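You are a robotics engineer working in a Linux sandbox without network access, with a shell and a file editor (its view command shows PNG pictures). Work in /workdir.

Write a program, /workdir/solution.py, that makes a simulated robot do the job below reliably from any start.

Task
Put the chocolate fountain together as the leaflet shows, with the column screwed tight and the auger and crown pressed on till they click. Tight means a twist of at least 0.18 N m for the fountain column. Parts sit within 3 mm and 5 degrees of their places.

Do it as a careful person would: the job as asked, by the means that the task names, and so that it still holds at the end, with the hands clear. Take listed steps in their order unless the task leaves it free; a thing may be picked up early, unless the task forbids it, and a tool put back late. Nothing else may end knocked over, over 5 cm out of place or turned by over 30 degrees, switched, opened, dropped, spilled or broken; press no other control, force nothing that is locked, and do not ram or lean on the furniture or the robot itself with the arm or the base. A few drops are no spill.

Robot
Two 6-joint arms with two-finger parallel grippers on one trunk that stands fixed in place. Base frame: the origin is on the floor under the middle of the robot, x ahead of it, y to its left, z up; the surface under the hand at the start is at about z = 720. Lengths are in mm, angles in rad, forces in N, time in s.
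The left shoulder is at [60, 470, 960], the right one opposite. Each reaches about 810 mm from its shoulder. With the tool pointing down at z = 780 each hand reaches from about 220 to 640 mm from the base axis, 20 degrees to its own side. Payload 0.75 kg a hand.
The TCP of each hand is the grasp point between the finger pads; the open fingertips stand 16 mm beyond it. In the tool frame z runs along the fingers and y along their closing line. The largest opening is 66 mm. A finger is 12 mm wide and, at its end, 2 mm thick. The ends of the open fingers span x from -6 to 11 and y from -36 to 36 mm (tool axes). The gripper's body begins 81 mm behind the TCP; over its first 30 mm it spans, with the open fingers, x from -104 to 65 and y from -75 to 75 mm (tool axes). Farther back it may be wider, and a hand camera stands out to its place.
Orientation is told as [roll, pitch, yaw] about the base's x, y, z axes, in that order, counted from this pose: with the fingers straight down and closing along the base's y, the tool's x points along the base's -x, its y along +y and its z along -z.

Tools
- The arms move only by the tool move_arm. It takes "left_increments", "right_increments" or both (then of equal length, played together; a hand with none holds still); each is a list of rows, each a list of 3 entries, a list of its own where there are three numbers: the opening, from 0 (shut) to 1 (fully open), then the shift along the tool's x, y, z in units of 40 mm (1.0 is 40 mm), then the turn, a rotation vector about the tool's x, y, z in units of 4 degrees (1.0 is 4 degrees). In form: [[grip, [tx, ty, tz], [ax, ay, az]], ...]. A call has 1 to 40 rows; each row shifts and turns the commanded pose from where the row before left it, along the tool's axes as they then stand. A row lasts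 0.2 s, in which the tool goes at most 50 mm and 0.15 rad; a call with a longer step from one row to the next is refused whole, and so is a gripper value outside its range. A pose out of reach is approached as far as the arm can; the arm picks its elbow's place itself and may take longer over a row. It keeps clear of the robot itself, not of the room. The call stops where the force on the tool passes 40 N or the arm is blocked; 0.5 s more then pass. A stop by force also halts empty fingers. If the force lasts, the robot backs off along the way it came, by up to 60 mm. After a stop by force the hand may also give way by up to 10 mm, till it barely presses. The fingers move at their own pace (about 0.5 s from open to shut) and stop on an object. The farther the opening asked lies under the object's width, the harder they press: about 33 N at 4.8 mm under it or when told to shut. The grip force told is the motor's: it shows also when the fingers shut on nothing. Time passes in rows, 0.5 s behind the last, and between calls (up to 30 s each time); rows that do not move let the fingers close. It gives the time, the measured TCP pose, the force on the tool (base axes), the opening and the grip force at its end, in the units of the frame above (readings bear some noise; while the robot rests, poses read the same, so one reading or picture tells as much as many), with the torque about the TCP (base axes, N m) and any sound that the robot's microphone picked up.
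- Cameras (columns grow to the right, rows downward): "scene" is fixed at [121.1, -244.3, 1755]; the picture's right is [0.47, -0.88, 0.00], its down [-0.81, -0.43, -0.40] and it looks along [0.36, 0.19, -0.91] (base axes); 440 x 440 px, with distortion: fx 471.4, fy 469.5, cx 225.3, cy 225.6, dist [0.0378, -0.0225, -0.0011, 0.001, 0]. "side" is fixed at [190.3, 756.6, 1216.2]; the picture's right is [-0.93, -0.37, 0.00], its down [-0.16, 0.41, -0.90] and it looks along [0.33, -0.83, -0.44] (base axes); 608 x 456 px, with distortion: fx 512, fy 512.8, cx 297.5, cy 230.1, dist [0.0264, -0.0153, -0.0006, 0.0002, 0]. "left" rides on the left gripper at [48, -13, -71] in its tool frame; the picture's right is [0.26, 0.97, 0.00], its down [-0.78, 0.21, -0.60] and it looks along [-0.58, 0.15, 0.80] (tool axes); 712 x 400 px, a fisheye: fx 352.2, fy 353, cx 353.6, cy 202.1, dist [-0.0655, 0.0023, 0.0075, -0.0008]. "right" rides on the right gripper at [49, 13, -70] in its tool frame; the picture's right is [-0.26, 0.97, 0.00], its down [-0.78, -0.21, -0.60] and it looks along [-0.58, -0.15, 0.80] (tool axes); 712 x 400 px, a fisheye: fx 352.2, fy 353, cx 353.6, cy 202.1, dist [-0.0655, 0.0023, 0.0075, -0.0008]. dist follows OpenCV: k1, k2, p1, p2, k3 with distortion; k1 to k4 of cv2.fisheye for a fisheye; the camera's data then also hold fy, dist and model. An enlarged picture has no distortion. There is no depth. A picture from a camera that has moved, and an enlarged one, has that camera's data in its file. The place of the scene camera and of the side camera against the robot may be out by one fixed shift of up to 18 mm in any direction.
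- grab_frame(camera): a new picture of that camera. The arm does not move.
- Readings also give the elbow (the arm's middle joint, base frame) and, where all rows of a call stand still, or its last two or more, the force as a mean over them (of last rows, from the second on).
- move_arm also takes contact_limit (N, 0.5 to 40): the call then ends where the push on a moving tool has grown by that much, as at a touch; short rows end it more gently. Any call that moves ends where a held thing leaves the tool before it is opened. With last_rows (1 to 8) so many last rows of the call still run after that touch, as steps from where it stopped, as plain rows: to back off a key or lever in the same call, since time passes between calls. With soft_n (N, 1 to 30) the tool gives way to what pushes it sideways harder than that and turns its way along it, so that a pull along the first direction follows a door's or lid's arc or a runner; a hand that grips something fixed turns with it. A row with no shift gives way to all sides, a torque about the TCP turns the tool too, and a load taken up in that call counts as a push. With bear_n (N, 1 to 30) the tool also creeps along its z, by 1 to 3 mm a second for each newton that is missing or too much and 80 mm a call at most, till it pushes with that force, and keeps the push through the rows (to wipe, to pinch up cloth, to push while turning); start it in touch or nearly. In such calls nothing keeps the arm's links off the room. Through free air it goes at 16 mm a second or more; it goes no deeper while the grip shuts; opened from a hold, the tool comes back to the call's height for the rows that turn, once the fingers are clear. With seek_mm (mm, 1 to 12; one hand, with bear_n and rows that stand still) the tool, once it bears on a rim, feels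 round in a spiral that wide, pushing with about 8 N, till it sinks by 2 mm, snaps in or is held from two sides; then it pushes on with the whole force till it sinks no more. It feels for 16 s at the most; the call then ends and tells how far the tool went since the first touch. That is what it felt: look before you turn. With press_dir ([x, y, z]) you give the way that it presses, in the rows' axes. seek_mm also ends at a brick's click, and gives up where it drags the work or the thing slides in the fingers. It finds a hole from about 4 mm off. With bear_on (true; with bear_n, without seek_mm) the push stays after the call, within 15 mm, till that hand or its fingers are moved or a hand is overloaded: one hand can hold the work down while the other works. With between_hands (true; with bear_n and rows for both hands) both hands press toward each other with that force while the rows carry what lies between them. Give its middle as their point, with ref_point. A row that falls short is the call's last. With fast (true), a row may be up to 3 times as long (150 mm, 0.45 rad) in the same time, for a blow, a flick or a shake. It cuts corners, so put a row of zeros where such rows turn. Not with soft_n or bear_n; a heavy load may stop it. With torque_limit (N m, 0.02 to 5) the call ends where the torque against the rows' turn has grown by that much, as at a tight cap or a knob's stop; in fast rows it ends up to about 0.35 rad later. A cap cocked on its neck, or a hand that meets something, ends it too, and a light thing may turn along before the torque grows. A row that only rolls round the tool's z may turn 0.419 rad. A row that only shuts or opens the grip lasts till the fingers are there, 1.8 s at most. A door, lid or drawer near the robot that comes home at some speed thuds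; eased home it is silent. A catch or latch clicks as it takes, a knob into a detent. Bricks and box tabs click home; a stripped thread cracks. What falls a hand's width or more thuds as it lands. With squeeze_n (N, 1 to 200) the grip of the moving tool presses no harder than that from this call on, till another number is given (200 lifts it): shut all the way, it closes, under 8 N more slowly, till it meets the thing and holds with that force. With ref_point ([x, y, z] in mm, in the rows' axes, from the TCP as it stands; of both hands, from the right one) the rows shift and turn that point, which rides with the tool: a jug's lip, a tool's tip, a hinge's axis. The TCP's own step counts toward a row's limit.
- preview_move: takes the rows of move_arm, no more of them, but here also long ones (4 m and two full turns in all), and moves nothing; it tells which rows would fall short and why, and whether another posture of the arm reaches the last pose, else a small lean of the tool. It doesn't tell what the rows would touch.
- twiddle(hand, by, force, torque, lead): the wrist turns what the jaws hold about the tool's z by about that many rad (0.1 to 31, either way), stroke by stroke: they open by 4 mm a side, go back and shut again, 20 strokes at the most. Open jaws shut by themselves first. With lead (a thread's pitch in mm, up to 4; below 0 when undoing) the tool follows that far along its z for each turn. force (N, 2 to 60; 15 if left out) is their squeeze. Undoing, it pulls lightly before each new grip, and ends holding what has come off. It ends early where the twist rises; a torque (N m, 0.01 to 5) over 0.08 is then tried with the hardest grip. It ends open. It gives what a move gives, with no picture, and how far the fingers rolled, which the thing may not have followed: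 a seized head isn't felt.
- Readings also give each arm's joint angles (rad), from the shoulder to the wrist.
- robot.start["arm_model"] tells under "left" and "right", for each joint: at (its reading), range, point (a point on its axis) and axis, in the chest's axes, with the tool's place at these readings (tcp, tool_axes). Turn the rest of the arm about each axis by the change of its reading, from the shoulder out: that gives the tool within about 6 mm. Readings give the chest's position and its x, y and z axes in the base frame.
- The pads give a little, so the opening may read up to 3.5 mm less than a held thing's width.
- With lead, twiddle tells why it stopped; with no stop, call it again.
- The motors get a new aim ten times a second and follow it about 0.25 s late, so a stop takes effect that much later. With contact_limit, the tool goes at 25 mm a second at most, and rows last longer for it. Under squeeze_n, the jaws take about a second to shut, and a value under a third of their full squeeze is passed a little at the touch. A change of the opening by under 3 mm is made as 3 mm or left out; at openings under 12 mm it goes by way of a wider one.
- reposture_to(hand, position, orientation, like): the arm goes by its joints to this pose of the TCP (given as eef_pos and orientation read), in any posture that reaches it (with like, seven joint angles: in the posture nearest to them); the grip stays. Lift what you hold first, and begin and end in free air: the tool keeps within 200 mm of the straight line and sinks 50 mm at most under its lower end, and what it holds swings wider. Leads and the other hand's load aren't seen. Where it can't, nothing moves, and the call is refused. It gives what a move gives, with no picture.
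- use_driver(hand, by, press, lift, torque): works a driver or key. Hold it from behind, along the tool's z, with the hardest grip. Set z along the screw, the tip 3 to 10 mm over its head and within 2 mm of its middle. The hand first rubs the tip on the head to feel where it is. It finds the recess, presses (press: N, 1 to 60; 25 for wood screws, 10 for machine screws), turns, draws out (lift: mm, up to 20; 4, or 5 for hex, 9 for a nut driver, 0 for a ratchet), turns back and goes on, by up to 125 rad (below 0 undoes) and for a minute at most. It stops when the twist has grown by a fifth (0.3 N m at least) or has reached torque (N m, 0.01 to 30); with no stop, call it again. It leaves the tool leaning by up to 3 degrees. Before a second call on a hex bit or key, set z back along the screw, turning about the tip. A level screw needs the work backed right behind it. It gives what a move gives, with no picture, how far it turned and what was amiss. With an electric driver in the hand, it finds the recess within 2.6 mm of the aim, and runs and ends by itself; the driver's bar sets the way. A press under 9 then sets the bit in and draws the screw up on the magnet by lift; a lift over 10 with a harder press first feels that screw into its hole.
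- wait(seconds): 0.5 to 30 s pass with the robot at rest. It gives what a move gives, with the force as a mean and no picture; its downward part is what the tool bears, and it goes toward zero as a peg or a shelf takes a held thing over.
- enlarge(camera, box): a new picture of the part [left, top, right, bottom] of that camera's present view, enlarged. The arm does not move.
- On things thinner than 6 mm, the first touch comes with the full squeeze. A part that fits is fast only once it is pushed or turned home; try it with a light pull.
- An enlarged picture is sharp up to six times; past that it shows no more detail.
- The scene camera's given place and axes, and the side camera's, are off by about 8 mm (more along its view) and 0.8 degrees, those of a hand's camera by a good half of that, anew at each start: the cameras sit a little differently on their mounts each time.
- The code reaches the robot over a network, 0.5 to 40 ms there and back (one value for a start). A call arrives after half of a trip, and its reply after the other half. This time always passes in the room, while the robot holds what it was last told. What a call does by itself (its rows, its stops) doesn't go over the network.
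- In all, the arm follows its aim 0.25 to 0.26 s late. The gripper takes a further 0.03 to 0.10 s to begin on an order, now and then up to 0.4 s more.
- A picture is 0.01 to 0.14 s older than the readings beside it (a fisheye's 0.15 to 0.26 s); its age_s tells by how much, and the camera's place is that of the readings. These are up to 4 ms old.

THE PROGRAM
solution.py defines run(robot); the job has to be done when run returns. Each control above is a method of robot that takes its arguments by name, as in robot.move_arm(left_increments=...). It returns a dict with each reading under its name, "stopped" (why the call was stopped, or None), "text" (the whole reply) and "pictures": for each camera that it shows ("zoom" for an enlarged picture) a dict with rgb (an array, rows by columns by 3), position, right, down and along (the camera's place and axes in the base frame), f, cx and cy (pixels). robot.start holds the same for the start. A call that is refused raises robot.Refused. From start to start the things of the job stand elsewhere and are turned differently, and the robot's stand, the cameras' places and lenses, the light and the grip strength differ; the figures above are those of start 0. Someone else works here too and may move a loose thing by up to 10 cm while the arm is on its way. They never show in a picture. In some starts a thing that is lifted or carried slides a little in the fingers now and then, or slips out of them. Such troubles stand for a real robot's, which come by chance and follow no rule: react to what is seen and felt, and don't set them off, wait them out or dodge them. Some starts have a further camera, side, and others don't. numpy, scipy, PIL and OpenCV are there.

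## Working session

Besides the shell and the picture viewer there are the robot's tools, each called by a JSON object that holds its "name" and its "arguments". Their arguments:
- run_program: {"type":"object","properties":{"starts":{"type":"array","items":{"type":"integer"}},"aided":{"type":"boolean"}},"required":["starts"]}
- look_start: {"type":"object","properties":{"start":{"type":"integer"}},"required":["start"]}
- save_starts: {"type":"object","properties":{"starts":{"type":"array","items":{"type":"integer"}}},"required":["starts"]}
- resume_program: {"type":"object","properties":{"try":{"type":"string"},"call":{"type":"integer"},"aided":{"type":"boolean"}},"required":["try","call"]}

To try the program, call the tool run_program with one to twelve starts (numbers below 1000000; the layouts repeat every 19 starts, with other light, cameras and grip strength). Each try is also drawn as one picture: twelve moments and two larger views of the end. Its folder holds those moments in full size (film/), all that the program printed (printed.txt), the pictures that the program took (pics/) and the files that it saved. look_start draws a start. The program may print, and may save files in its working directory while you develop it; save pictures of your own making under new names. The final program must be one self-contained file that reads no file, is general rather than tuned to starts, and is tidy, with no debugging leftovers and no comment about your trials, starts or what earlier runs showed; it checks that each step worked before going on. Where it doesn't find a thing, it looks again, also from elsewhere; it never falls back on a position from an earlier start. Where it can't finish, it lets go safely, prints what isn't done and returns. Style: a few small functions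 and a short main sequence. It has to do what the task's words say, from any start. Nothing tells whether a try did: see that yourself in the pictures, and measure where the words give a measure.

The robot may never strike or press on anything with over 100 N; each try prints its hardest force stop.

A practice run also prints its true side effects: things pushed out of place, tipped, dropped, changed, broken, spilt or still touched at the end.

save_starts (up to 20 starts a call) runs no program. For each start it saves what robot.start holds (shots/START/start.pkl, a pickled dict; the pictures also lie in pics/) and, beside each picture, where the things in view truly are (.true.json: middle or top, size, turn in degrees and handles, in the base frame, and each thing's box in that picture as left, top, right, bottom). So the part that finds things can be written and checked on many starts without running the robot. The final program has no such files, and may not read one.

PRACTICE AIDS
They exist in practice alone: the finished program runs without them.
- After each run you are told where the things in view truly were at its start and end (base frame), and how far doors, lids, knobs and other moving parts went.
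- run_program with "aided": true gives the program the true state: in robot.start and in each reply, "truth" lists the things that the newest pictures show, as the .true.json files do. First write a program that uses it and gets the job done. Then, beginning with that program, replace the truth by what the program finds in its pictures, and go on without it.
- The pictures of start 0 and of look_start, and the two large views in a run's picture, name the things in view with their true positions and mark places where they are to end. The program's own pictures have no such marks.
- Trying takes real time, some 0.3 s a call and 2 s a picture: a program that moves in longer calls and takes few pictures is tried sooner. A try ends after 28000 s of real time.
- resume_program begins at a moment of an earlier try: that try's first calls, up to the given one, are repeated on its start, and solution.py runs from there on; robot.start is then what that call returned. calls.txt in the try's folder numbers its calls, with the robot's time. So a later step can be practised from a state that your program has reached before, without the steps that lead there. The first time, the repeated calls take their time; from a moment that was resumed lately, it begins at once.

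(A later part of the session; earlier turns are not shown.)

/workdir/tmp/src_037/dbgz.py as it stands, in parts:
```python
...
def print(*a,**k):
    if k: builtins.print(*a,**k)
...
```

{"name": "run_program", "arguments": {"starts": [110,111,112,113,114,115,116,117,118,119]}}

```text
start 110: the program ran to its end; ended at 1098 s after 882 calls; force stops 0; side effects: none; picture: runs/037_start110/film.png
truly, at the start (base frame, mm): fountain base middle [548.0, 33.0, 765.0], turned 128.0 degrees; fountain basin middle [353.0, -174.0, 738.0], turned 77.0 degrees; large fountain tier middle [308.0, 52.0, 735.0], turned -19.0 degrees; middle fountain tier middle [374.0, 216.0, 735.0], turned 34.0 degrees; small fountain tier middle [604.0, 198.0, 735.0], turned -26.0 degrees; fountain auger middle [471.0, -274.0, 790.0], turned 88.0 degrees; fountain column middle [586.0, -241.0, 742.0], turned -104.0 degrees; fountain crown middle [513.0, 453.0, 732.0], turned -75.0 degrees; drying peg middle [471.0, -274.0, 733.0], turned 88.0 degrees
truly, at the end (base frame, mm): fountain base middle [549.0, 35.0, 765.0], turned 123.0 degrees; fountain basin middle [549.0, 34.0, 798.0], turned -25.0 degrees; large fountain tier middle [549.0, 35.0, 833.0], turned -92.0 degrees; middle fountain tier middle [549.0, 35.0, 861.0], turned -57.0 degrees; small fountain tier middle [550.0, 34.0, 887.0], turned -4.0 degrees; fountain auger middle [549.0, 35.0, 852.0], turned 4.0 degrees; fountain column middle [549.0, 35.0, 850.0], turned -127.0 degrees; fountain crown middle [549.0, 35.0, 919.0], turned 147.0 degrees
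The column is tight, at 0.29 N m.
The fountain is assembled.

start 111: the program ran to its end; ended at 1064 s after 803 calls; force stops 0; side effects: none; picture: runs/037_start111/film.png
truly, at the start (base frame, mm): fountain base middle [526.0, -154.0, 765.0], turned 161.0 degrees; fountain basin middle [334.0, -364.0, 738.0], turned 87.0 degrees; large fountain tier middle [430.0, 36.0, 735.0], turned 178.0 degrees; middle fountain tier middle [354.0, -145.0, 735.0], turned -52.0 degrees; small fountain tier middle [600.0, 133.0, 735.0], turned -105.0 degrees; fountain auger middle [563.0, -459.0, 790.0], turned 80.0 degrees; fountain column middle [651.0, -256.0, 742.0], turned -95.0 degrees; fountain crown middle [504.0, 155.0, 732.0], turned 64.0 degrees; drying peg middle [563.0, -459.0, 733.0], turned 80.0 degrees; wide stock bag middle [505.0, 430.0, 760.0], turned 75.0 degrees
truly, at the end (base frame, mm): fountain base middle [528.0, -159.0, 765.0], turned 156.0 degrees; fountain basin middle [528.0, -159.0, 798.0], turned 76.0 degrees; large fountain tier middle [527.0, -159.0, 833.0], turned 172.0 degrees; middle fountain tier middle [528.0, -160.0, 861.0], turned -4.0 degrees; small fountain tier middle [528.0, -159.0, 887.0], turned -165.0 degrees; fountain auger middle [528.0, -159.0, 852.0], turned 106.0 degrees; fountain column middle [528.0, -159.0, 850.0], turned -91.0 degrees; fountain crown middle [528.0, -159.0, 919.0], turned 23.0 degrees
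The column is tight, at 0.48 N m.
put_on: stopped in row 7 (right hand): the held thing left the tool; the commanded pose is now the measured one
The fountain is assembled.

start 112: the program ran to its end; ended at 1051 s after 812 calls; force stops 0; side effects: none; picture: runs/037_start112/film.png
truly, at the start (base frame, mm): fountain base middle [544.0, -47.0, 765.0], turned 175.0 degrees; fountain basin middle [369.0, -359.0, 738.0], turned 15.0 degrees; large fountain tier middle [363.0, 41.0, 735.0], turned 103.0 degrees; middle fountain tier middle [619.0, 116.0, 735.0], turned -13.0 degrees; small fountain tier middle [463.0, 237.0, 735.0], turned -157.0 degrees; fountain auger middle [690.0, -316.0, 790.0], turned 95.0 degrees; fountain column middle [587.0, -208.0, 742.0], turned -24.0 degrees; fountain crown middle [364.0, 237.0, 732.0], turned 179.0 degrees; wide stock bag middle [385.0, 500.0, 760.0], turned 88.0 degrees
truly, at the end (base frame, mm): fountain base middle [548.0, -55.0, 765.0], turned 167.0 degrees; fountain basin middle [549.0, -54.0, 798.0], turned -33.0 degrees; large fountain tier middle [549.0, -55.0, 833.0], turned 60.0 degrees; middle fountain tier middle [549.0, -55.0, 861.0], turned 4.0 degrees; small fountain tier middle [548.0, -55.0, 887.0], turned -79.0 degrees; fountain auger middle [548.0, -55.0, 852.0], turned 113.0 degrees; fountain column middle [548.0, -55.0, 850.0], turned -121.0 degrees; fountain crown middle [548.0, -55.0, 919.0], turned -96.0 degrees; tub lid middle [326.0, 743.0, 774.0], turned 130.0 degrees; food tub middle [326.0, 743.0, 746.0], turned 130.0 degrees
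The column is tight, at 0.35 N m.
The fountain is assembled.

start 113: the program ran to its end; ended at 972 s after 770 calls; force stops 0; side effects: none; picture: runs/037_start113/film.png
truly, at the start (base frame, mm): fountain base middle [533.0, -233.0, 765.0], turned -87.0 degrees; fountain basin middle [457.0, -507.0, 738.0], turned 31.0 degrees; large fountain tier middle [380.0, -53.0, 735.0], turned -28.0 degrees; middle fountain tier middle [567.0, -25.0, 735.0], turned 28.0 degrees; small fountain tier middle [512.0, 129.0, 735.0], turned 144.0 degrees; fountain auger middle [662.0, -496.0, 790.0], turned 102.0 degrees; fountain column middle [661.0, -263.0, 742.0], turned -103.0 degrees; fountain crown middle [347.0, 126.0, 732.0], turned 46.0 degrees; wide stock bag middle [404.0, 340.0, 760.0], turned 89.0 degrees; drying peg middle [662.0, -496.0, 733.0], turned 102.0 degrees
truly, at the end (base frame, mm): fountain base middle [533.0, -232.0, 765.0], turned -87.0 degrees; fountain basin middle [534.0, -232.0, 798.0], turned 36.0 degrees; large fountain tier middle [533.0, -232.0, 833.0], turned -82.0 degrees; middle fountain tier middle [532.0, -232.0, 861.0], turned 29.0 degrees; small fountain tier middle [534.0, -232.0, 887.0], turned 88.0 degrees; fountain auger middle [533.0, -232.0, 852.0], turned 131.0 degrees; fountain column middle [533.0, -232.0, 850.0], turned -94.0 degrees; fountain crown middle [533.0, -232.0, 919.0], turned 3.0 degrees; tub lid middle [339.0, 582.0, 774.0], turned 131.0 degrees; food tub middle [339.0, 582.0, 746.0], turned 131.0 degrees
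The column is tight, at 0.55 N m.
The fountain is assembled.

start 114: the program ran to its end; ended at 1153 s after 865 calls; force stops 0; side effects: none; picture: runs/037_start114/film.png
truly, at the start (base frame, mm): fountain base middle [584.0, -121.0, 765.0], turned -145.0 degrees; fountain basin middle [406.0, -358.0, 738.0], turned -167.0 degrees; large fountain tier middle [365.0, -18.0, 735.0], turned 71.0 degrees; middle fountain tier middle [527.0, 70.0, 735.0], turned 89.0 degrees; small fountain tier middle [547.0, 238.0, 735.0], turned -99.0 degrees; fountain auger middle [569.0, -385.0, 790.0], turned 109.0 degrees; fountain column middle [381.0, -203.0, 742.0], turned -178.0 degrees; fountain crown middle [388.0, 295.0, 732.0], turned -71.0 degrees; wide stock bag middle [446.0, 479.0, 760.0], turned 83.0 degrees
truly, at the end (base frame, mm): fountain base middle [583.0, -123.0, 765.0], turned -148.0 degrees; fountain basin middle [584.0, -123.0, 798.0], turned 168.0 degrees; large fountain tier middle [583.0, -123.0, 833.0], turned 12.0 degrees; middle fountain tier middle [583.0, -124.0, 861.0], turned 119.0 degrees; small fountain tier middle [583.0, -124.0, 887.0], turned -147.0 degrees; fountain auger middle [583.0, -123.0, 852.0], turned 99.0 degrees; fountain column middle [583.0, -123.0, 850.0], turned -113.0 degrees; fountain crown middle [583.0, -123.0, 919.0], turned -113.0 degrees; tub lid middle [410.0, 726.0, 774.0], turned 124.0 degrees; food tub middle [410.0, 726.0, 746.0], turned 124.0 degrees
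The column is tight, at 0.44 N m.
The fountain is assembled.

start 115: the program ran to its end; ended at 1187 s after 942 calls; force stops 0; side effects: none; picture: runs/037_start115/film.png
truly, at the start (base frame, mm): fountain base middle [301.0, -310.0, 765.0], turned -104.0 degrees; fountain basin middle [321.0, -519.0, 738.0], turned -176.0 degrees; large fountain tier middle [447.0, -18.0, 735.0], turned 76.0 degrees; middle fountain tier middle [493.0, -223.0, 735.0], turned -102.0 degrees; small fountain tier middle [571.0, 109.0, 735.0], turned -119.0 degrees; fountain auger middle [574.0, -553.0, 790.0], turned 96.0 degrees; fountain column middle [498.0, -376.0, 742.0], turned 15.0 degrees; fountain crown middle [328.0, -129.0, 732.0], turned -45.0 degrees; drying peg middle [574.0, -553.0, 733.0], turned 96.0 degrees; wide stock bag middle [480.0, 352.0, 760.0], turned 75.0 degrees
truly, at the end (base frame, mm): fountain base middle [300.0, -310.0, 765.0], turned -110.0 degrees; fountain basin middle [299.0, -310.0, 798.0], turned -121.0 degrees; large fountain tier middle [300.0, -311.0, 833.0], turned 69.0 degrees; middle fountain tier middle [301.0, -310.0, 861.0], turned -90.0 degrees; small fountain tier middle [301.0, -311.0, 887.0], turned -149.0 degrees; fountain auger middle [300.0, -310.0, 852.0], turned 137.0 degrees; fountain column middle [300.0, -310.0, 850.0], turned -63.0 degrees; fountain crown middle [300.0, -310.0, 919.0], turned -58.0 degrees
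The column is tight, at 0.36 N m.
The fountain is assembled.

start 116: the program ran to its end; ended at 932 s after 748 calls; force stops 0; side effects: none; picture: runs/037_start116/film.png
truly, at the start (base frame, mm): fountain base middle [368.0, 52.0, 765.0], turned 1.0 degrees; fountain basin middle [454.0, -361.0, 738.0], turned 96.0 degrees; large fountain tier middle [391.0, -176.0, 735.0], turned 124.0 degrees; middle fountain tier middle [584.0, 5.0, 735.0], turned 45.0 degrees; small fountain tier middle [585.0, 144.0, 735.0], turned 129.0 degrees; fountain auger middle [658.0, -440.0, 790.0], turned 97.0 degrees; fountain column middle [566.0, -197.0, 742.0], turned -149.0 degrees; fountain crown middle [389.0, 231.0, 732.0], turned 142.0 degrees
truly, at the end (base frame, mm): fountain base middle [368.0, 52.0, 765.0], turned -2.0 degrees; fountain basin middle [368.0, 52.0, 798.0], turned 91.0 degrees; large fountain tier middle [368.0, 53.0, 833.0], turned -158.0 degrees; middle fountain tier middle [368.0, 53.0, 861.0], turned 41.0 degrees; small fountain tier middle [369.0, 52.0, 887.0], turned 105.0 degrees; fountain auger middle [368.0, 52.0, 852.0], turned 162.0 degrees; fountain column middle [368.0, 52.0, 850.0], turned -64.0 degrees; fountain crown middle [368.0, 52.0, 919.0], turned 123.0 degrees; tub lid middle [331.0, 697.0, 774.0], turned 131.0 degrees; food tub middle [331.0, 697.0, 746.0], turned 131.0 degrees; green tea sachet middle [371.0, 613.0, 723.0], turned 115.0 degrees
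The column is tight, at 0.53 N m.
The fountain is assembled.

start 117: the program ran to its end; ended at 1125 s after 896 calls; force stops 0; side effects: none; picture: runs/037_start117/film.png
truly, at the start (base frame, mm): fountain base middle [507.0, 192.0, 765.0], turned -103.0 degrees; fountain basin middle [368.0, 3.0, 738.0], turned -125.0 degrees; large fountain tier middle [359.0, 280.0, 735.0], turned 172.0 degrees; middle fountain tier middle [580.0, 399.0, 735.0], turned -33.0 degrees; small fountain tier middle [640.0, 166.0, 735.0], turned 75.0 degrees; fountain auger middle [571.0, -144.0, 790.0], turned 96.0 degrees; fountain column middle [421.0, -176.0, 742.0], turned -110.0 degrees; fountain crown middle [463.0, 515.0, 732.0], turned 93.0 degrees; drying peg middle [571.0, -144.0, 733.0], turned 96.0 degrees
truly, at the end (base frame, mm): fountain base middle [507.0, 192.0, 765.0], turned -103.0 degrees; fountain basin middle [507.0, 192.0, 798.0], turned -149.0 degrees; large fountain tier middle [507.0, 191.0, 833.0], turned -159.0 degrees; middle fountain tier middle [507.0, 192.0, 861.0], turned -45.0 degrees; small fountain tier middle [507.0, 191.0, 887.0], turned -136.0 degrees; fountain auger middle [507.0, 192.0, 852.0], turned 159.0 degrees; fountain column middle [507.0, 192.0, 850.0], turned -78.0 degrees; fountain crown middle [507.0, 192.0, 919.0], turned 48.0 degrees
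The column is tight, at 0.57 N m.
The fountain is assembled.

start 118: the program ran to its end; ended at 1297 s after 974 calls; force stops 0; side effects: none; picture: runs/037_start118/film.png
truly, at the start (base frame, mm): fountain base middle [677.0, -141.0, 765.0], turned 43.0 degrees; fountain basin middle [525.0, -414.0, 738.0], turned -25.0 degrees; large fountain tier middle [405.0, -46.0, 735.0], turned -153.0 degrees; middle fountain tier middle [563.0, 29.0, 735.0], turned 90.0 degrees; small fountain tier middle [548.0, 188.0, 735.0], turned -2.0 degrees; fountain auger middle [741.0, -439.0, 790.0], turned 82.0 degrees; fountain column middle [499.0, -227.0, 742.0], turned 31.0 degrees; fountain crown middle [377.0, 134.0, 732.0], turned 132.0 degrees; wide stock bag middle [392.0, 410.0, 760.0], turned 95.0 degrees
truly, at the end (base frame, mm): fountain base middle [676.0, -144.0, 765.0], turned 41.0 degrees; fountain basin middle [677.0, -144.0, 798.0], turned -88.0 degrees; large fountain tier middle [677.0, -144.0, 833.0], turned -75.0 degrees; middle fountain tier middle [676.0, -145.0, 861.0], turned 74.0 degrees; small fountain tier middle [677.0, -143.0, 887.0], turned 18.0 degrees; fountain auger middle [676.0, -144.0, 852.0], turned 118.0 degrees; fountain column middle [676.0, -144.0, 850.0], turned 167.0 degrees; fountain crown middle [676.0, -144.0, 919.0], turned 120.0 degrees; tub lid middle [304.0, 643.0, 774.0], turned 137.0 degrees; food tub middle [304.0, 643.0, 746.0], turned 137.0 degrees; green tea sachet middle [352.0, 564.0, 723.0], turned 120.0 degrees
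The column is tight, at 0.44 N m.
The fountain is assembled.

start 119: the program ran to its end; ended at 1173 s after 869 calls; force stops 0; side effects: none; picture: runs/037_start119/film.png
truly, at the start (base frame, mm): fountain base middle [558.0, -98.0, 765.0], turned 25.0 degrees; fountain basin middle [362.0, -372.0, 738.0], turned 76.0 degrees; large fountain tier middle [348.0, -54.0, 735.0], turned -145.0 degrees; middle fountain tier middle [518.0, 160.0, 735.0], turned 86.0 degrees; small fountain tier middle [445.0, 278.0, 735.0], turned 15.0 degrees; fountain auger middle [654.0, -309.0, 790.0], turned 75.0 degrees; fountain column middle [612.0, -437.0, 742.0], turned 146.0 degrees; fountain crown middle [346.0, 130.0, 732.0], turned 27.0 degrees; drying peg middle [654.0, -309.0, 733.0], turned 75.0 degrees
truly, at the end (base frame, mm): fountain base middle [558.0, -100.0, 765.0], turned 23.0 degrees; fountain basin middle [559.0, -99.0, 798.0], turned 31.0 degrees; large fountain tier middle [557.0, -99.0, 833.0], turned 159.0 degrees; middle fountain tier middle [558.0, -100.0, 861.0], turned 20.0 degrees; small fountain tier middle [558.0, -100.0, 887.0], turned -68.0 degrees; fountain auger middle [558.0, -100.0, 852.0], turned 89.0 degrees; fountain column middle [558.0, -100.0, 850.0], turned -90.0 degrees; fountain crown middle [558.0, -100.0, 919.0], turned -11.0 degrees; tub lid middle [411.0, 722.0, 774.0], turned 124.0 degrees; food tub middle [411.0, 722.0, 746.0], turned 124.0 degrees
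The column is tight, at 0.40 N m.
put_on: the fingers missed their hold
The fountain is assembled.
```

```bash
cd /workdir && md5sum solution.py tmp/solution_037.py runs/037_start110/solution.py; ls runs | tail -3
```

```text
78775053d16bbd0bc82e56dfa132deaa  solution.py
78775053d16bbd0bc82e56dfa132deaa  tmp/solution_037.py
78775053d16bbd0bc82e56dfa132deaa  runs/037_start110/solution.py
037_start117
037_start118
037_start119
```

View /workdir/runs/037_start111/film.png

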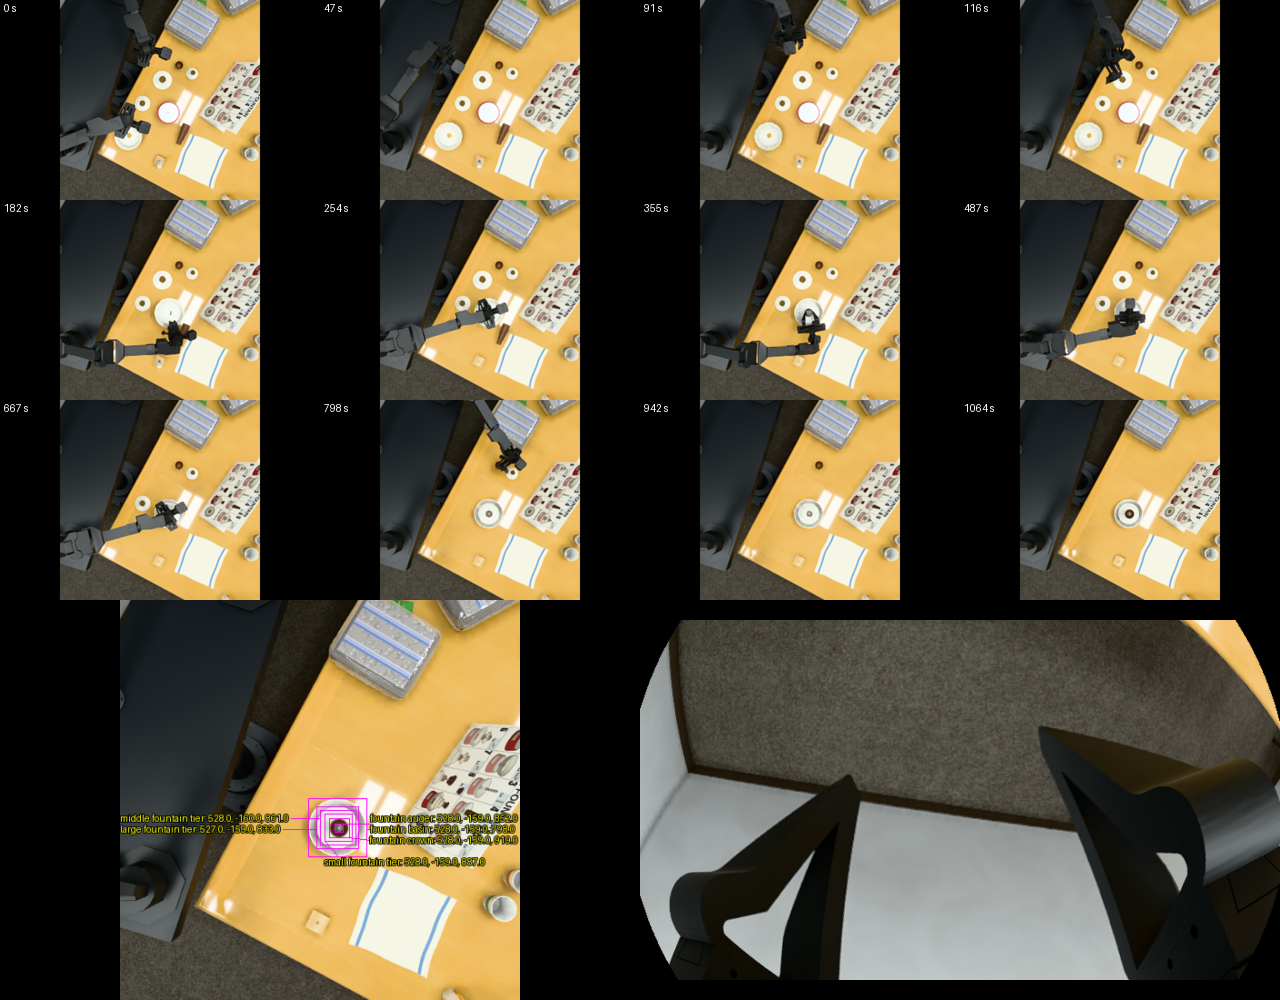

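{"name": "run_program", "arguments": {"starts": [120,121,122,123,124,125,126,127,128,129]}}

```text
start 120: the program ran to its end; ended at 1209 s after 910 calls; force stops 0; side effects: none; picture: runs/038_start120/film.png
truly, at the start (base frame, mm): fountain base middle [587.0, -95.0, 765.0], turned -65.0 degrees; fountain basin middle [451.0, -341.0, 738.0], turned -179.0 degrees; large fountain tier middle [325.0, -7.0, 735.0], turned -25.0 degrees; middle fountain tier middle [622.0, 88.0, 735.0], turned 175.0 degrees; small fountain tier middle [472.0, 107.0, 735.0], turned 127.0 degrees; fountain auger middle [640.0, -444.0, 790.0], turned 124.0 degrees; fountain column middle [611.0, -297.0, 742.0], turned 63.0 degrees; fountain crown middle [341.0, 215.0, 732.0], turned 122.0 degrees; wide stock bag middle [378.0, 426.0, 760.0], turned 91.0 degrees
truly, at the end (base frame, mm): fountain base middle [586.0, -97.0, 765.0], turned -67.0 degrees; fountain basin middle [587.0, -96.0, 798.0], turned 139.0 degrees; large fountain tier middle [585.0, -97.0, 833.0], turned -106.0 degrees; middle fountain tier middle [585.0, -97.0, 861.0], turned 76.0 degrees; small fountain tier middle [586.0, -97.0, 887.0], turned 109.0 degrees; fountain auger middle [586.0, -97.0, 852.0], turned 136.0 degrees; fountain column middle [586.0, -97.0, 850.0], turned -110.0 degrees; fountain crown middle [586.0, -97.0, 919.0], turned 74.0 degrees; tub lid middle [309.0, 666.0, 774.0], turned 132.0 degrees; food tub middle [309.0, 666.0, 746.0], turned 132.0 degrees
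The column is tight, at 0.45 N m.
The fountain is assembled.

start 121: the program ran to its end; ended at 1040 s after 820 calls; force stops 0; side effects: none; picture: runs/038_start121/film.png
truly, at the start (base frame, mm): fountain base middle [552.0, -22.0, 765.0], turned -118.0 degrees; fountain basin middle [389.0, -312.0, 738.0], turned -107.0 degrees; large fountain tier middle [573.0, 201.0, 735.0], turned -86.0 degrees; middle fountain tier middle [406.0, 238.0, 735.0], turned -40.0 degrees; small fountain tier middle [345.0, -5.0, 735.0], turned -62.0 degrees; fountain auger middle [591.0, -314.0, 790.0], turned 81.0 degrees; fountain column middle [608.0, -221.0, 742.0], turned -11.0 degrees; fountain crown middle [361.0, 370.0, 732.0], turned 116.0 degrees; drying peg middle [591.0, -314.0, 733.0], turned 81.0 degrees; wide stock bag middle [382.0, 557.0, 760.0], turned 89.0 degrees
truly, at the end (base frame, mm): fountain base middle [515.0, 31.0, 765.0], turned -120.0 degrees; fountain basin middle [515.0, 32.0, 798.0], turned -145.0 degrees; large fountain tier middle [515.0, 32.0, 833.0], turned -86.0 degrees; middle fountain tier middle [515.0, 32.0, 861.0], turned -117.0 degrees; small fountain tier middle [515.0, 31.0, 887.0], turned -75.0 degrees; fountain auger middle [515.0, 31.0, 852.0], turned 84.0 degrees; fountain column middle [515.0, 31.0, 850.0], turned -100.0 degrees; fountain crown middle [515.0, 31.0, 919.0], turned 13.0 degrees; tub lid middle [320.0, 799.0, 774.0], turned 130.0 degrees; food tub middle [320.0, 799.0, 746.0], turned 130.0 degrees; green tea sachet middle [359.0, 715.0, 723.0], turned 114.0 degrees
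The column is tight, at 0.37 N m.
The fountain is assembled.

start 122: the program ran to its end; ended at 900 s after 712 calls; force stops 0; side effects: none; picture: runs/038_start122/film.png
truly, at the start (base frame, mm): fountain base middle [384.0, -165.0, 765.0], turned 0.0 degrees; fountain basin middle [373.0, -386.0, 738.0], turned 145.0 degrees; large fountain tier middle [456.0, 58.0, 735.0], turned -180.0 degrees; middle fountain tier middle [585.0, -47.0, 735.0], turned -15.0 degrees; small fountain tier middle [638.0, 123.0, 735.0], turned -53.0 degrees; fountain auger middle [616.0, -440.0, 790.0], turned 91.0 degrees; fountain column middle [619.0, -197.0, 742.0], turned -168.0 degrees; fountain crown middle [450.0, 190.0, 732.0], turned 40.0 degrees
truly, at the end (base frame, mm): fountain base middle [384.0, -165.0, 765.0], turned 0.0 degrees; fountain basin middle [384.0, -164.0, 798.0], turned 173.0 degrees; large fountain tier middle [384.0, -165.0, 833.0], turned 127.0 degrees; middle fountain tier middle [383.0, -165.0, 861.0], turned 11.0 degrees; small fountain tier middle [384.0, -166.0, 887.0], turned -51.0 degrees; fountain auger middle [384.0, -165.0, 852.0], turned 132.0 degrees; fountain column middle [384.0, -165.0, 850.0], turned 117.0 degrees; fountain crown middle [384.0, -165.0, 919.0], turned 106.0 degrees; tub lid middle [451.0, 723.0, 774.0], turned 122.0 degrees
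The column is tight, at 0.46 N m.
The fountain is assembled.

start 123: the program ran to its end; ended at 1177 s after 884 calls; force stops 0; side effects: none; picture: runs/038_start123/film.png
truly, at the start (base frame, mm): fountain base middle [611.0, 51.0, 765.0], turned 76.0 degrees; fountain basin middle [378.0, -180.0, 738.0], turned 165.0 degrees; large fountain tier middle [413.0, 159.0, 735.0], turned -171.0 degrees; middle fountain tier middle [627.0, 226.0, 735.0], turned 84.0 degrees; small fountain tier middle [582.0, 353.0, 735.0], turned -35.0 degrees; fountain auger middle [644.0, -169.0, 790.0], turned 131.0 degrees; fountain column middle [546.0, -191.0, 742.0], turned 45.0 degrees; fountain crown middle [403.0, 395.0, 732.0], turned 80.0 degrees
truly, at the end (base frame, mm): fountain base middle [611.0, 51.0, 765.0], turned 76.0 degrees; fountain basin middle [611.0, 50.0, 798.0], turned 163.0 degrees; large fountain tier middle [610.0, 51.0, 833.0], turned 93.0 degrees; middle fountain tier middle [610.0, 51.0, 861.0], turned 133.0 degrees; small fountain tier middle [610.0, 51.0, 887.0], turned -145.0 degrees; fountain auger middle [611.0, 51.0, 852.0], turned -145.0 degrees; fountain column middle [611.0, 51.0, 850.0], turned -154.0 degrees; fountain crown middle [611.0, 51.0, 919.0], turned 176.0 degrees; tub lid middle [373.0, 899.0, 774.0], turned 129.0 degrees; wide stock bag middle [430.0, 656.0, 760.0], turned 88.0 degrees
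The column is tight, at 0.53 N m.
The fountain is assembled.

start 124: the program ran to its end; ended at 335 s after 242 calls; force stops 0; side effects: none; picture: runs/038_start124/film.png
truly, at the start (base frame, mm): fountain base middle [480.0, -189.0, 765.0], turned -67.0 degrees; fountain basin middle [509.0, -433.0, 738.0], turned 80.0 degrees; large fountain tier middle [386.0, 25.0, 735.0], turned 73.0 degrees; middle fountain tier middle [596.0, 51.0, 735.0], turned 167.0 degrees; small fountain tier middle [608.0, 236.0, 735.0], turned -140.0 degrees; fountain auger middle [685.0, -384.0, 790.0], turned 106.0 degrees; fountain column middle [738.0, -242.0, 742.0], turned 49.0 degrees; fountain crown middle [470.0, 183.0, 732.0], turned -134.0 degrees; wide stock bag middle [385.0, 419.0, 760.0], turned 97.0 degrees
truly, at the end (base frame, mm): fountain base middle [480.0, -189.0, 765.0], turned -67.0 degrees; fountain basin middle [480.0, -188.0, 798.0], turned 111.0 degrees; large fountain tier middle [386.0, 25.0, 735.0], turned 73.0 degrees; middle fountain tier middle [596.0, 51.0, 735.0], turned 167.0 degrees; small fountain tier middle [608.0, 236.0, 735.0], turned -140.0 degrees; fountain auger middle [480.0, -189.0, 852.0], turned 153.0 degrees; fountain column middle [879.0, -372.0, 743.0], turned -23.0 degrees; fountain crown middle [470.0, 183.0, 732.0], turned -134.0 degrees; tub lid middle [290.0, 650.0, 774.0], turned 138.0 degrees; food tub middle [290.0, 650.0, 746.0], turned 138.0 degrees; green tea sachet middle [341.0, 572.0, 723.0], turned 122.0 degrees
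put_on: stopped in row 6 (right hand): the held thing left the tool; the commanded pose is now the measured one
put_on: no grasp suits the column
put_on: no grasp suits the column
put_on: no grasp suits the column
put_on: no grasp suits the column
put_on: no grasp suits the column
put_on: no grasp suits the column
Not done: column, screwing the column tight, large tier, middle tier, small tier, crown

start 125: the program ran to its end; ended at 1495 s after 1229 calls; force stops 0; side effects: none; picture: runs/038_start125/film.png
truly, at the start (base frame, mm): fountain base middle [444.0, -68.0, 765.0], turned -166.0 degrees; fountain basin middle [393.0, -330.0, 738.0], turned 83.0 degrees; large fountain tier middle [334.0, 130.0, 735.0], turned 122.0 degrees; middle fountain tier middle [634.0, -54.0, 735.0], turned 79.0 degrees; small fountain tier middle [586.0, 111.0, 735.0], turned 168.0 degrees; fountain auger middle [543.0, -243.0, 790.0], turned 112.0 degrees; fountain column middle [664.0, -287.0, 742.0], turned 93.0 degrees; fountain crown middle [526.0, 251.0, 732.0], turned 140.0 degrees; drying peg middle [543.0, -243.0, 733.0], turned 112.0 degrees
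truly, at the end (base frame, mm): fountain base middle [442.0, -71.0, 765.0], turned -177.0 degrees; fountain basin middle [441.0, -71.0, 798.0], turned 59.0 degrees; large fountain tier middle [442.0, -71.0, 833.0], turned 104.0 degrees; middle fountain tier middle [442.0, -70.0, 861.0], turned 131.0 degrees; small fountain tier middle [442.0, -71.0, 887.0], turned 111.0 degrees; fountain auger middle [442.0, -71.0, 852.0], turned 119.0 degrees; fountain column middle [442.0, -71.0, 850.0], turned -55.0 degrees; fountain crown middle [442.0, -71.0, 919.0], turned 33.0 degrees; tub lid middle [352.0, 779.0, 774.0], turned 128.0 degrees; food tub middle [352.0, 779.0, 746.0], turned 128.0 degrees
screw_tight: the column does not get tight on its seat
The column is tight, at 0.50 N m.
put_on: the crown is not where it was
The fountain is assembled.

start 126: the program ran to its end; ended at 1142 s after 864 calls; force stops 0; side effects: none; picture: runs/038_start126/film.png
truly, at the start (base frame, mm): fountain base middle [530.0, -178.0, 765.0], turned -101.0 degrees; fountain basin middle [354.0, -396.0, 738.0], turned 144.0 degrees; large fountain tier middle [337.0, -30.0, 735.0], turned -105.0 degrees; middle fountain tier middle [608.0, -3.0, 735.0], turned 71.0 degrees; small fountain tier middle [521.0, 227.0, 735.0], turned 81.0 degrees; fountain auger middle [560.0, -340.0, 790.0], turned 69.0 degrees; fountain column middle [673.0, -230.0, 742.0], turned 57.0 degrees; fountain crown middle [478.0, -13.0, 732.0], turned 98.0 degrees; drying peg middle [560.0, -340.0, 733.0], turned 69.0 degrees
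truly, at the end (base frame, mm): fountain base middle [530.0, -177.0, 765.0], turned -102.0 degrees; fountain basin middle [530.0, -176.0, 798.0], turned 124.0 degrees; large fountain tier middle [530.0, -176.0, 833.0], turned -142.0 degrees; middle fountain tier middle [529.0, -176.0, 861.0], turned -44.0 degrees; small fountain tier middle [530.0, -177.0, 887.0], turned -11.0 degrees; fountain auger middle [530.0, -177.0, 852.0], turned 83.0 degrees; fountain column middle [530.0, -177.0, 850.0], turned -66.0 degrees; fountain crown middle [530.0, -177.0, 919.0], turned 61.0 degrees
The column is tight, at 0.46 N m.
The fountain is assembled.

start 127: the program ran to its end; ended at 972 s after 749 calls; force stops 0; side effects: none; picture: runs/038_start127/film.png
truly, at the start (base frame, mm): fountain base middle [490.0, -107.0, 765.0], turned 174.0 degrees; fountain basin middle [398.0, -366.0, 738.0], turned 43.0 degrees; large fountain tier middle [406.0, 89.0, 735.0], turned 146.0 degrees; middle fountain tier middle [578.0, 135.0, 735.0], turned 104.0 degrees; small fountain tier middle [648.0, 274.0, 735.0], turned 174.0 degrees; fountain auger middle [571.0, -399.0, 790.0], turned 61.0 degrees; fountain column middle [648.0, -236.0, 742.0], turned 117.0 degrees; fountain crown middle [468.0, 328.0, 732.0], turned -159.0 degrees
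truly, at the end (base frame, mm): fountain base middle [490.0, -107.0, 765.0], turned 174.0 degrees; fountain basin middle [490.0, -106.0, 798.0], turned 47.0 degrees; large fountain tier middle [491.0, -106.0, 833.0], turned 133.0 degrees; middle fountain tier middle [491.0, -107.0, 861.0], turned 12.0 degrees; small fountain tier middle [490.0, -106.0, 887.0], turned 69.0 degrees; fountain auger middle [490.0, -107.0, 852.0], turned 95.0 degrees; fountain column middle [490.0, -107.0, 850.0], turned 143.0 degrees; fountain crown middle [490.0, -107.0, 919.0], turned 77.0 degrees; tub lid middle [405.0, 763.0, 774.0], turned 125.0 degrees; food tub middle [405.0, 763.0, 746.0], turned 125.0 degrees
The column is tight, at 0.36 N m.
put_on: the small tier is not where it was
The fountain is assembled.

start 128: the program ran to its end; ended at 988 s after 764 calls; force stops 0; side effects: none; picture: runs/038_start128/film.png
truly, at the start (base frame, mm): fountain base middle [476.0, 88.0, 765.0], turned -105.0 degrees; fountain basin middle [407.0, -153.0, 738.0], turned 63.0 degrees; large fountain tier middle [405.0, 356.0, 735.0], turned 87.0 degrees; middle fountain tier middle [600.0, 503.0, 735.0], turned 1.0 degrees; small fountain tier middle [651.0, 168.0, 735.0], turned 155.0 degrees; fountain auger middle [566.0, -76.0, 790.0], turned 98.0 degrees; fountain column middle [649.0, -103.0, 742.0], turned 88.0 degrees; fountain crown middle [539.0, 285.0, 732.0], turned 35.0 degrees; drying peg middle [566.0, -76.0, 733.0], turned 98.0 degrees
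truly, at the end (base frame, mm): fountain base middle [399.0, 109.0, 765.0], turned -104.0 degrees; fountain basin middle [400.0, 109.0, 798.0], turned 31.0 degrees; large fountain tier middle [399.0, 108.0, 833.0], turned 39.0 degrees; middle fountain tier middle [400.0, 108.0, 861.0], turned -54.0 degrees; small fountain tier middle [400.0, 108.0, 887.0], turned 142.0 degrees; fountain auger middle [399.0, 109.0, 852.0], turned 121.0 degrees; fountain column middle [399.0, 109.0, 850.0], turned -144.0 degrees; fountain crown middle [399.0, 109.0, 919.0], turned 10.0 degrees; wide stock bag middle [384.0, 740.0, 760.0], turned 88.0 degrees
The column is tight, at 0.46 N m.
The fountain is assembled.

start 129: the program ran to its end; ended at 1127 s after 910 calls; force stops 0; side effects: none; picture: runs/038_start129/film.png
truly, at the start (base frame, mm): fountain base middle [548.0, 33.0, 765.0], turned 128.0 degrees; fountain basin middle [353.0, -174.0, 738.0], turned 77.0 degrees; large fountain tier middle [308.0, 52.0, 735.0], turned -19.0 degrees; middle fountain tier middle [374.0, 216.0, 735.0], turned 34.0 degrees; small fountain tier middle [604.0, 198.0, 735.0], turned -26.0 degrees; fountain auger middle [471.0, -274.0, 790.0], turned 88.0 degrees; fountain column middle [586.0, -241.0, 742.0], turned -104.0 degrees; fountain crown middle [513.0, 453.0, 732.0], turned -75.0 degrees; drying peg middle [471.0, -274.0, 733.0], turned 88.0 degrees
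truly, at the end (base frame, mm): fountain base middle [545.0, 33.0, 765.0], turned 124.0 degrees; fountain basin middle [545.0, 33.0, 798.0], turned -31.0 degrees; large fountain tier middle [545.0, 33.0, 833.0], turned -117.0 degrees; middle fountain tier middle [545.0, 33.0, 861.0], turned -59.0 degrees; small fountain tier middle [545.0, 33.0, 887.0], turned -2.0 degrees; fountain auger middle [545.0, 33.0, 852.0], turned 5.0 degrees; fountain column middle [545.0, 33.0, 850.0], turned -127.0 degrees; fountain crown middle [545.0, 33.0, 919.0], turned 147.0 degrees
The column is tight, at 0.53 N m.
The fountain is assembled.
```

```bash
cd /workdir && md5sum solution.py tmp/solution_037.py && wc -l solution.py && python3 -c "import ast;ast.parse(open('solution.py').read());print('ok')" && ls runs | tail -25 && grep -n -i -E "truth|open\(|pickle|imwrite|\.save\(|debug|dbg|start [0-9]|trial" solution.py | head -20
```

```text
78775053d16bbd0bc82e56dfa132deaa  solution.py
78775053d16bbd0bc82e56dfa132deaa  tmp/solution_037.py
1593 solution.py
ok
034_start83
034_start84
034_start85
035_start79
036_start81
037_start110
037_start111
037_start112
037_start113
037_start114
037_start115
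037_start116
037_start117
037_start118
037_start119
038_start120
038_start121
038_start122
038_start123
038_start124
038_start125
038_start126
038_start127
038_start128
038_start129
```

```bash
cd /workdir && ls runs/*start124* && cat runs/*start124*/printed.txt | tail -30
```

```text
calls.txt
film
film.png
pics
printed.txt
solution.py
put_on: stopped in row 6 (right hand): the held thing left the tool; the commanded pose is now the measured one
put_on: no grasp suits the column
put_on: no grasp suits the column
put_on: no grasp suits the column
put_on: no grasp suits the column
put_on: no grasp suits the column
put_on: no grasp suits the column
Not done: column, screwing the column tight, large tier, middle tier, small tier, crown
```

View /workdir/runs/038_start124/film.png

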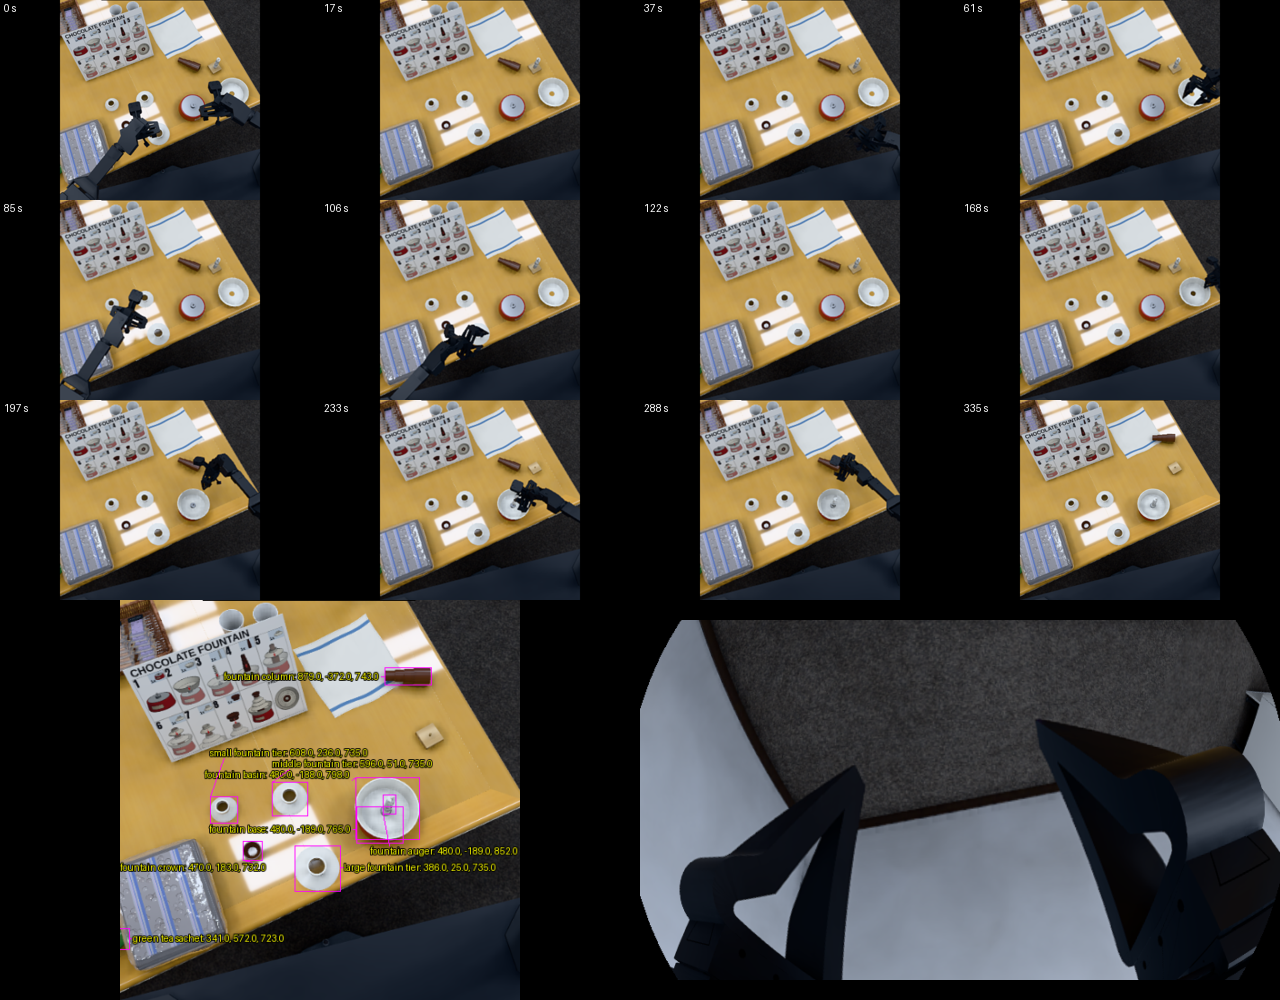

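```bash
cd /workdir && md5sum runs/037_start11*/solution.py runs/038_start12*/solution.py | awk '{print $1}' | sort | uniq -c; for s in runs/037_start11* runs/038_start12*; do echo "== $s"; tail -4 $s/printed.txt; done
```

```text
     20 78775053d16bbd0bc82e56dfa132deaa
== runs/037_start110
The column is tight, at 0.29 N m.
The fountain is assembled.
== runs/037_start111
The column is tight, at 0.48 N m.
put_on: stopped in row 7 (right hand): the held thing left the tool; the commanded pose is now the measured one
The fountain is assembled.
== runs/037_start112
The column is tight, at 0.35 N m.
The fountain is assembled.
== runs/037_start113
The column is tight, at 0.55 N m.
The fountain is assembled.
== runs/037_start114
The column is tight, at 0.44 N m.
The fountain is assembled.
== runs/037_start115
The column is tight, at 0.36 N m.
The fountain is assembled.
== runs/037_start116
The column is tight, at 0.53 N m.
The fountain is assembled.
== runs/037_start117
The column is tight, at 0.57 N m.
The fountain is assembled.
== runs/037_start118
The column is tight, at 0.44 N m.
The fountain is assembled.
== runs/037_start119
The column is tight, at 0.40 N m.
put_on: the fingers missed their hold
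The fountain is assembled.
== runs/038_start120
The column is tight, at 0.45 N m.
The fountain is assembled.
== runs/038_start121
The column is tight, at 0.37 N m.
The fountain is assembled.
== runs/038_start122
The column is tight, at 0.46 N m.
The fountain is assembled.
== runs/038_start123
The column is tight, at 0.53 N m.
The fountain is assembled.
== runs/038_start124
put_on: no grasp suits the column
put_on: no grasp suits the column
put_on: no grasp suits the column
Not done: column, screwing the column tight, large tier, middle tier, small tier, crown
== runs/038_start125
screw_tight: the column does not get tight on its seat
The column is tight, at 0.50 N m.
put_on: the crown is not where it was
The fountain is assembled.
== runs/038_start126
The column is tight, at 0.46 N m.
The fountain is assembled.
== runs/038_start127
The column is tight, at 0.36 N m.
put_on: the small tier is not where it was
The fountain is assembled.
== runs/038_start128
The column is tight, at 0.46 N m.
The fountain is assembled.
== runs/038_start129
The column is tight, at 0.53 N m.
The fountain is assembled.
```

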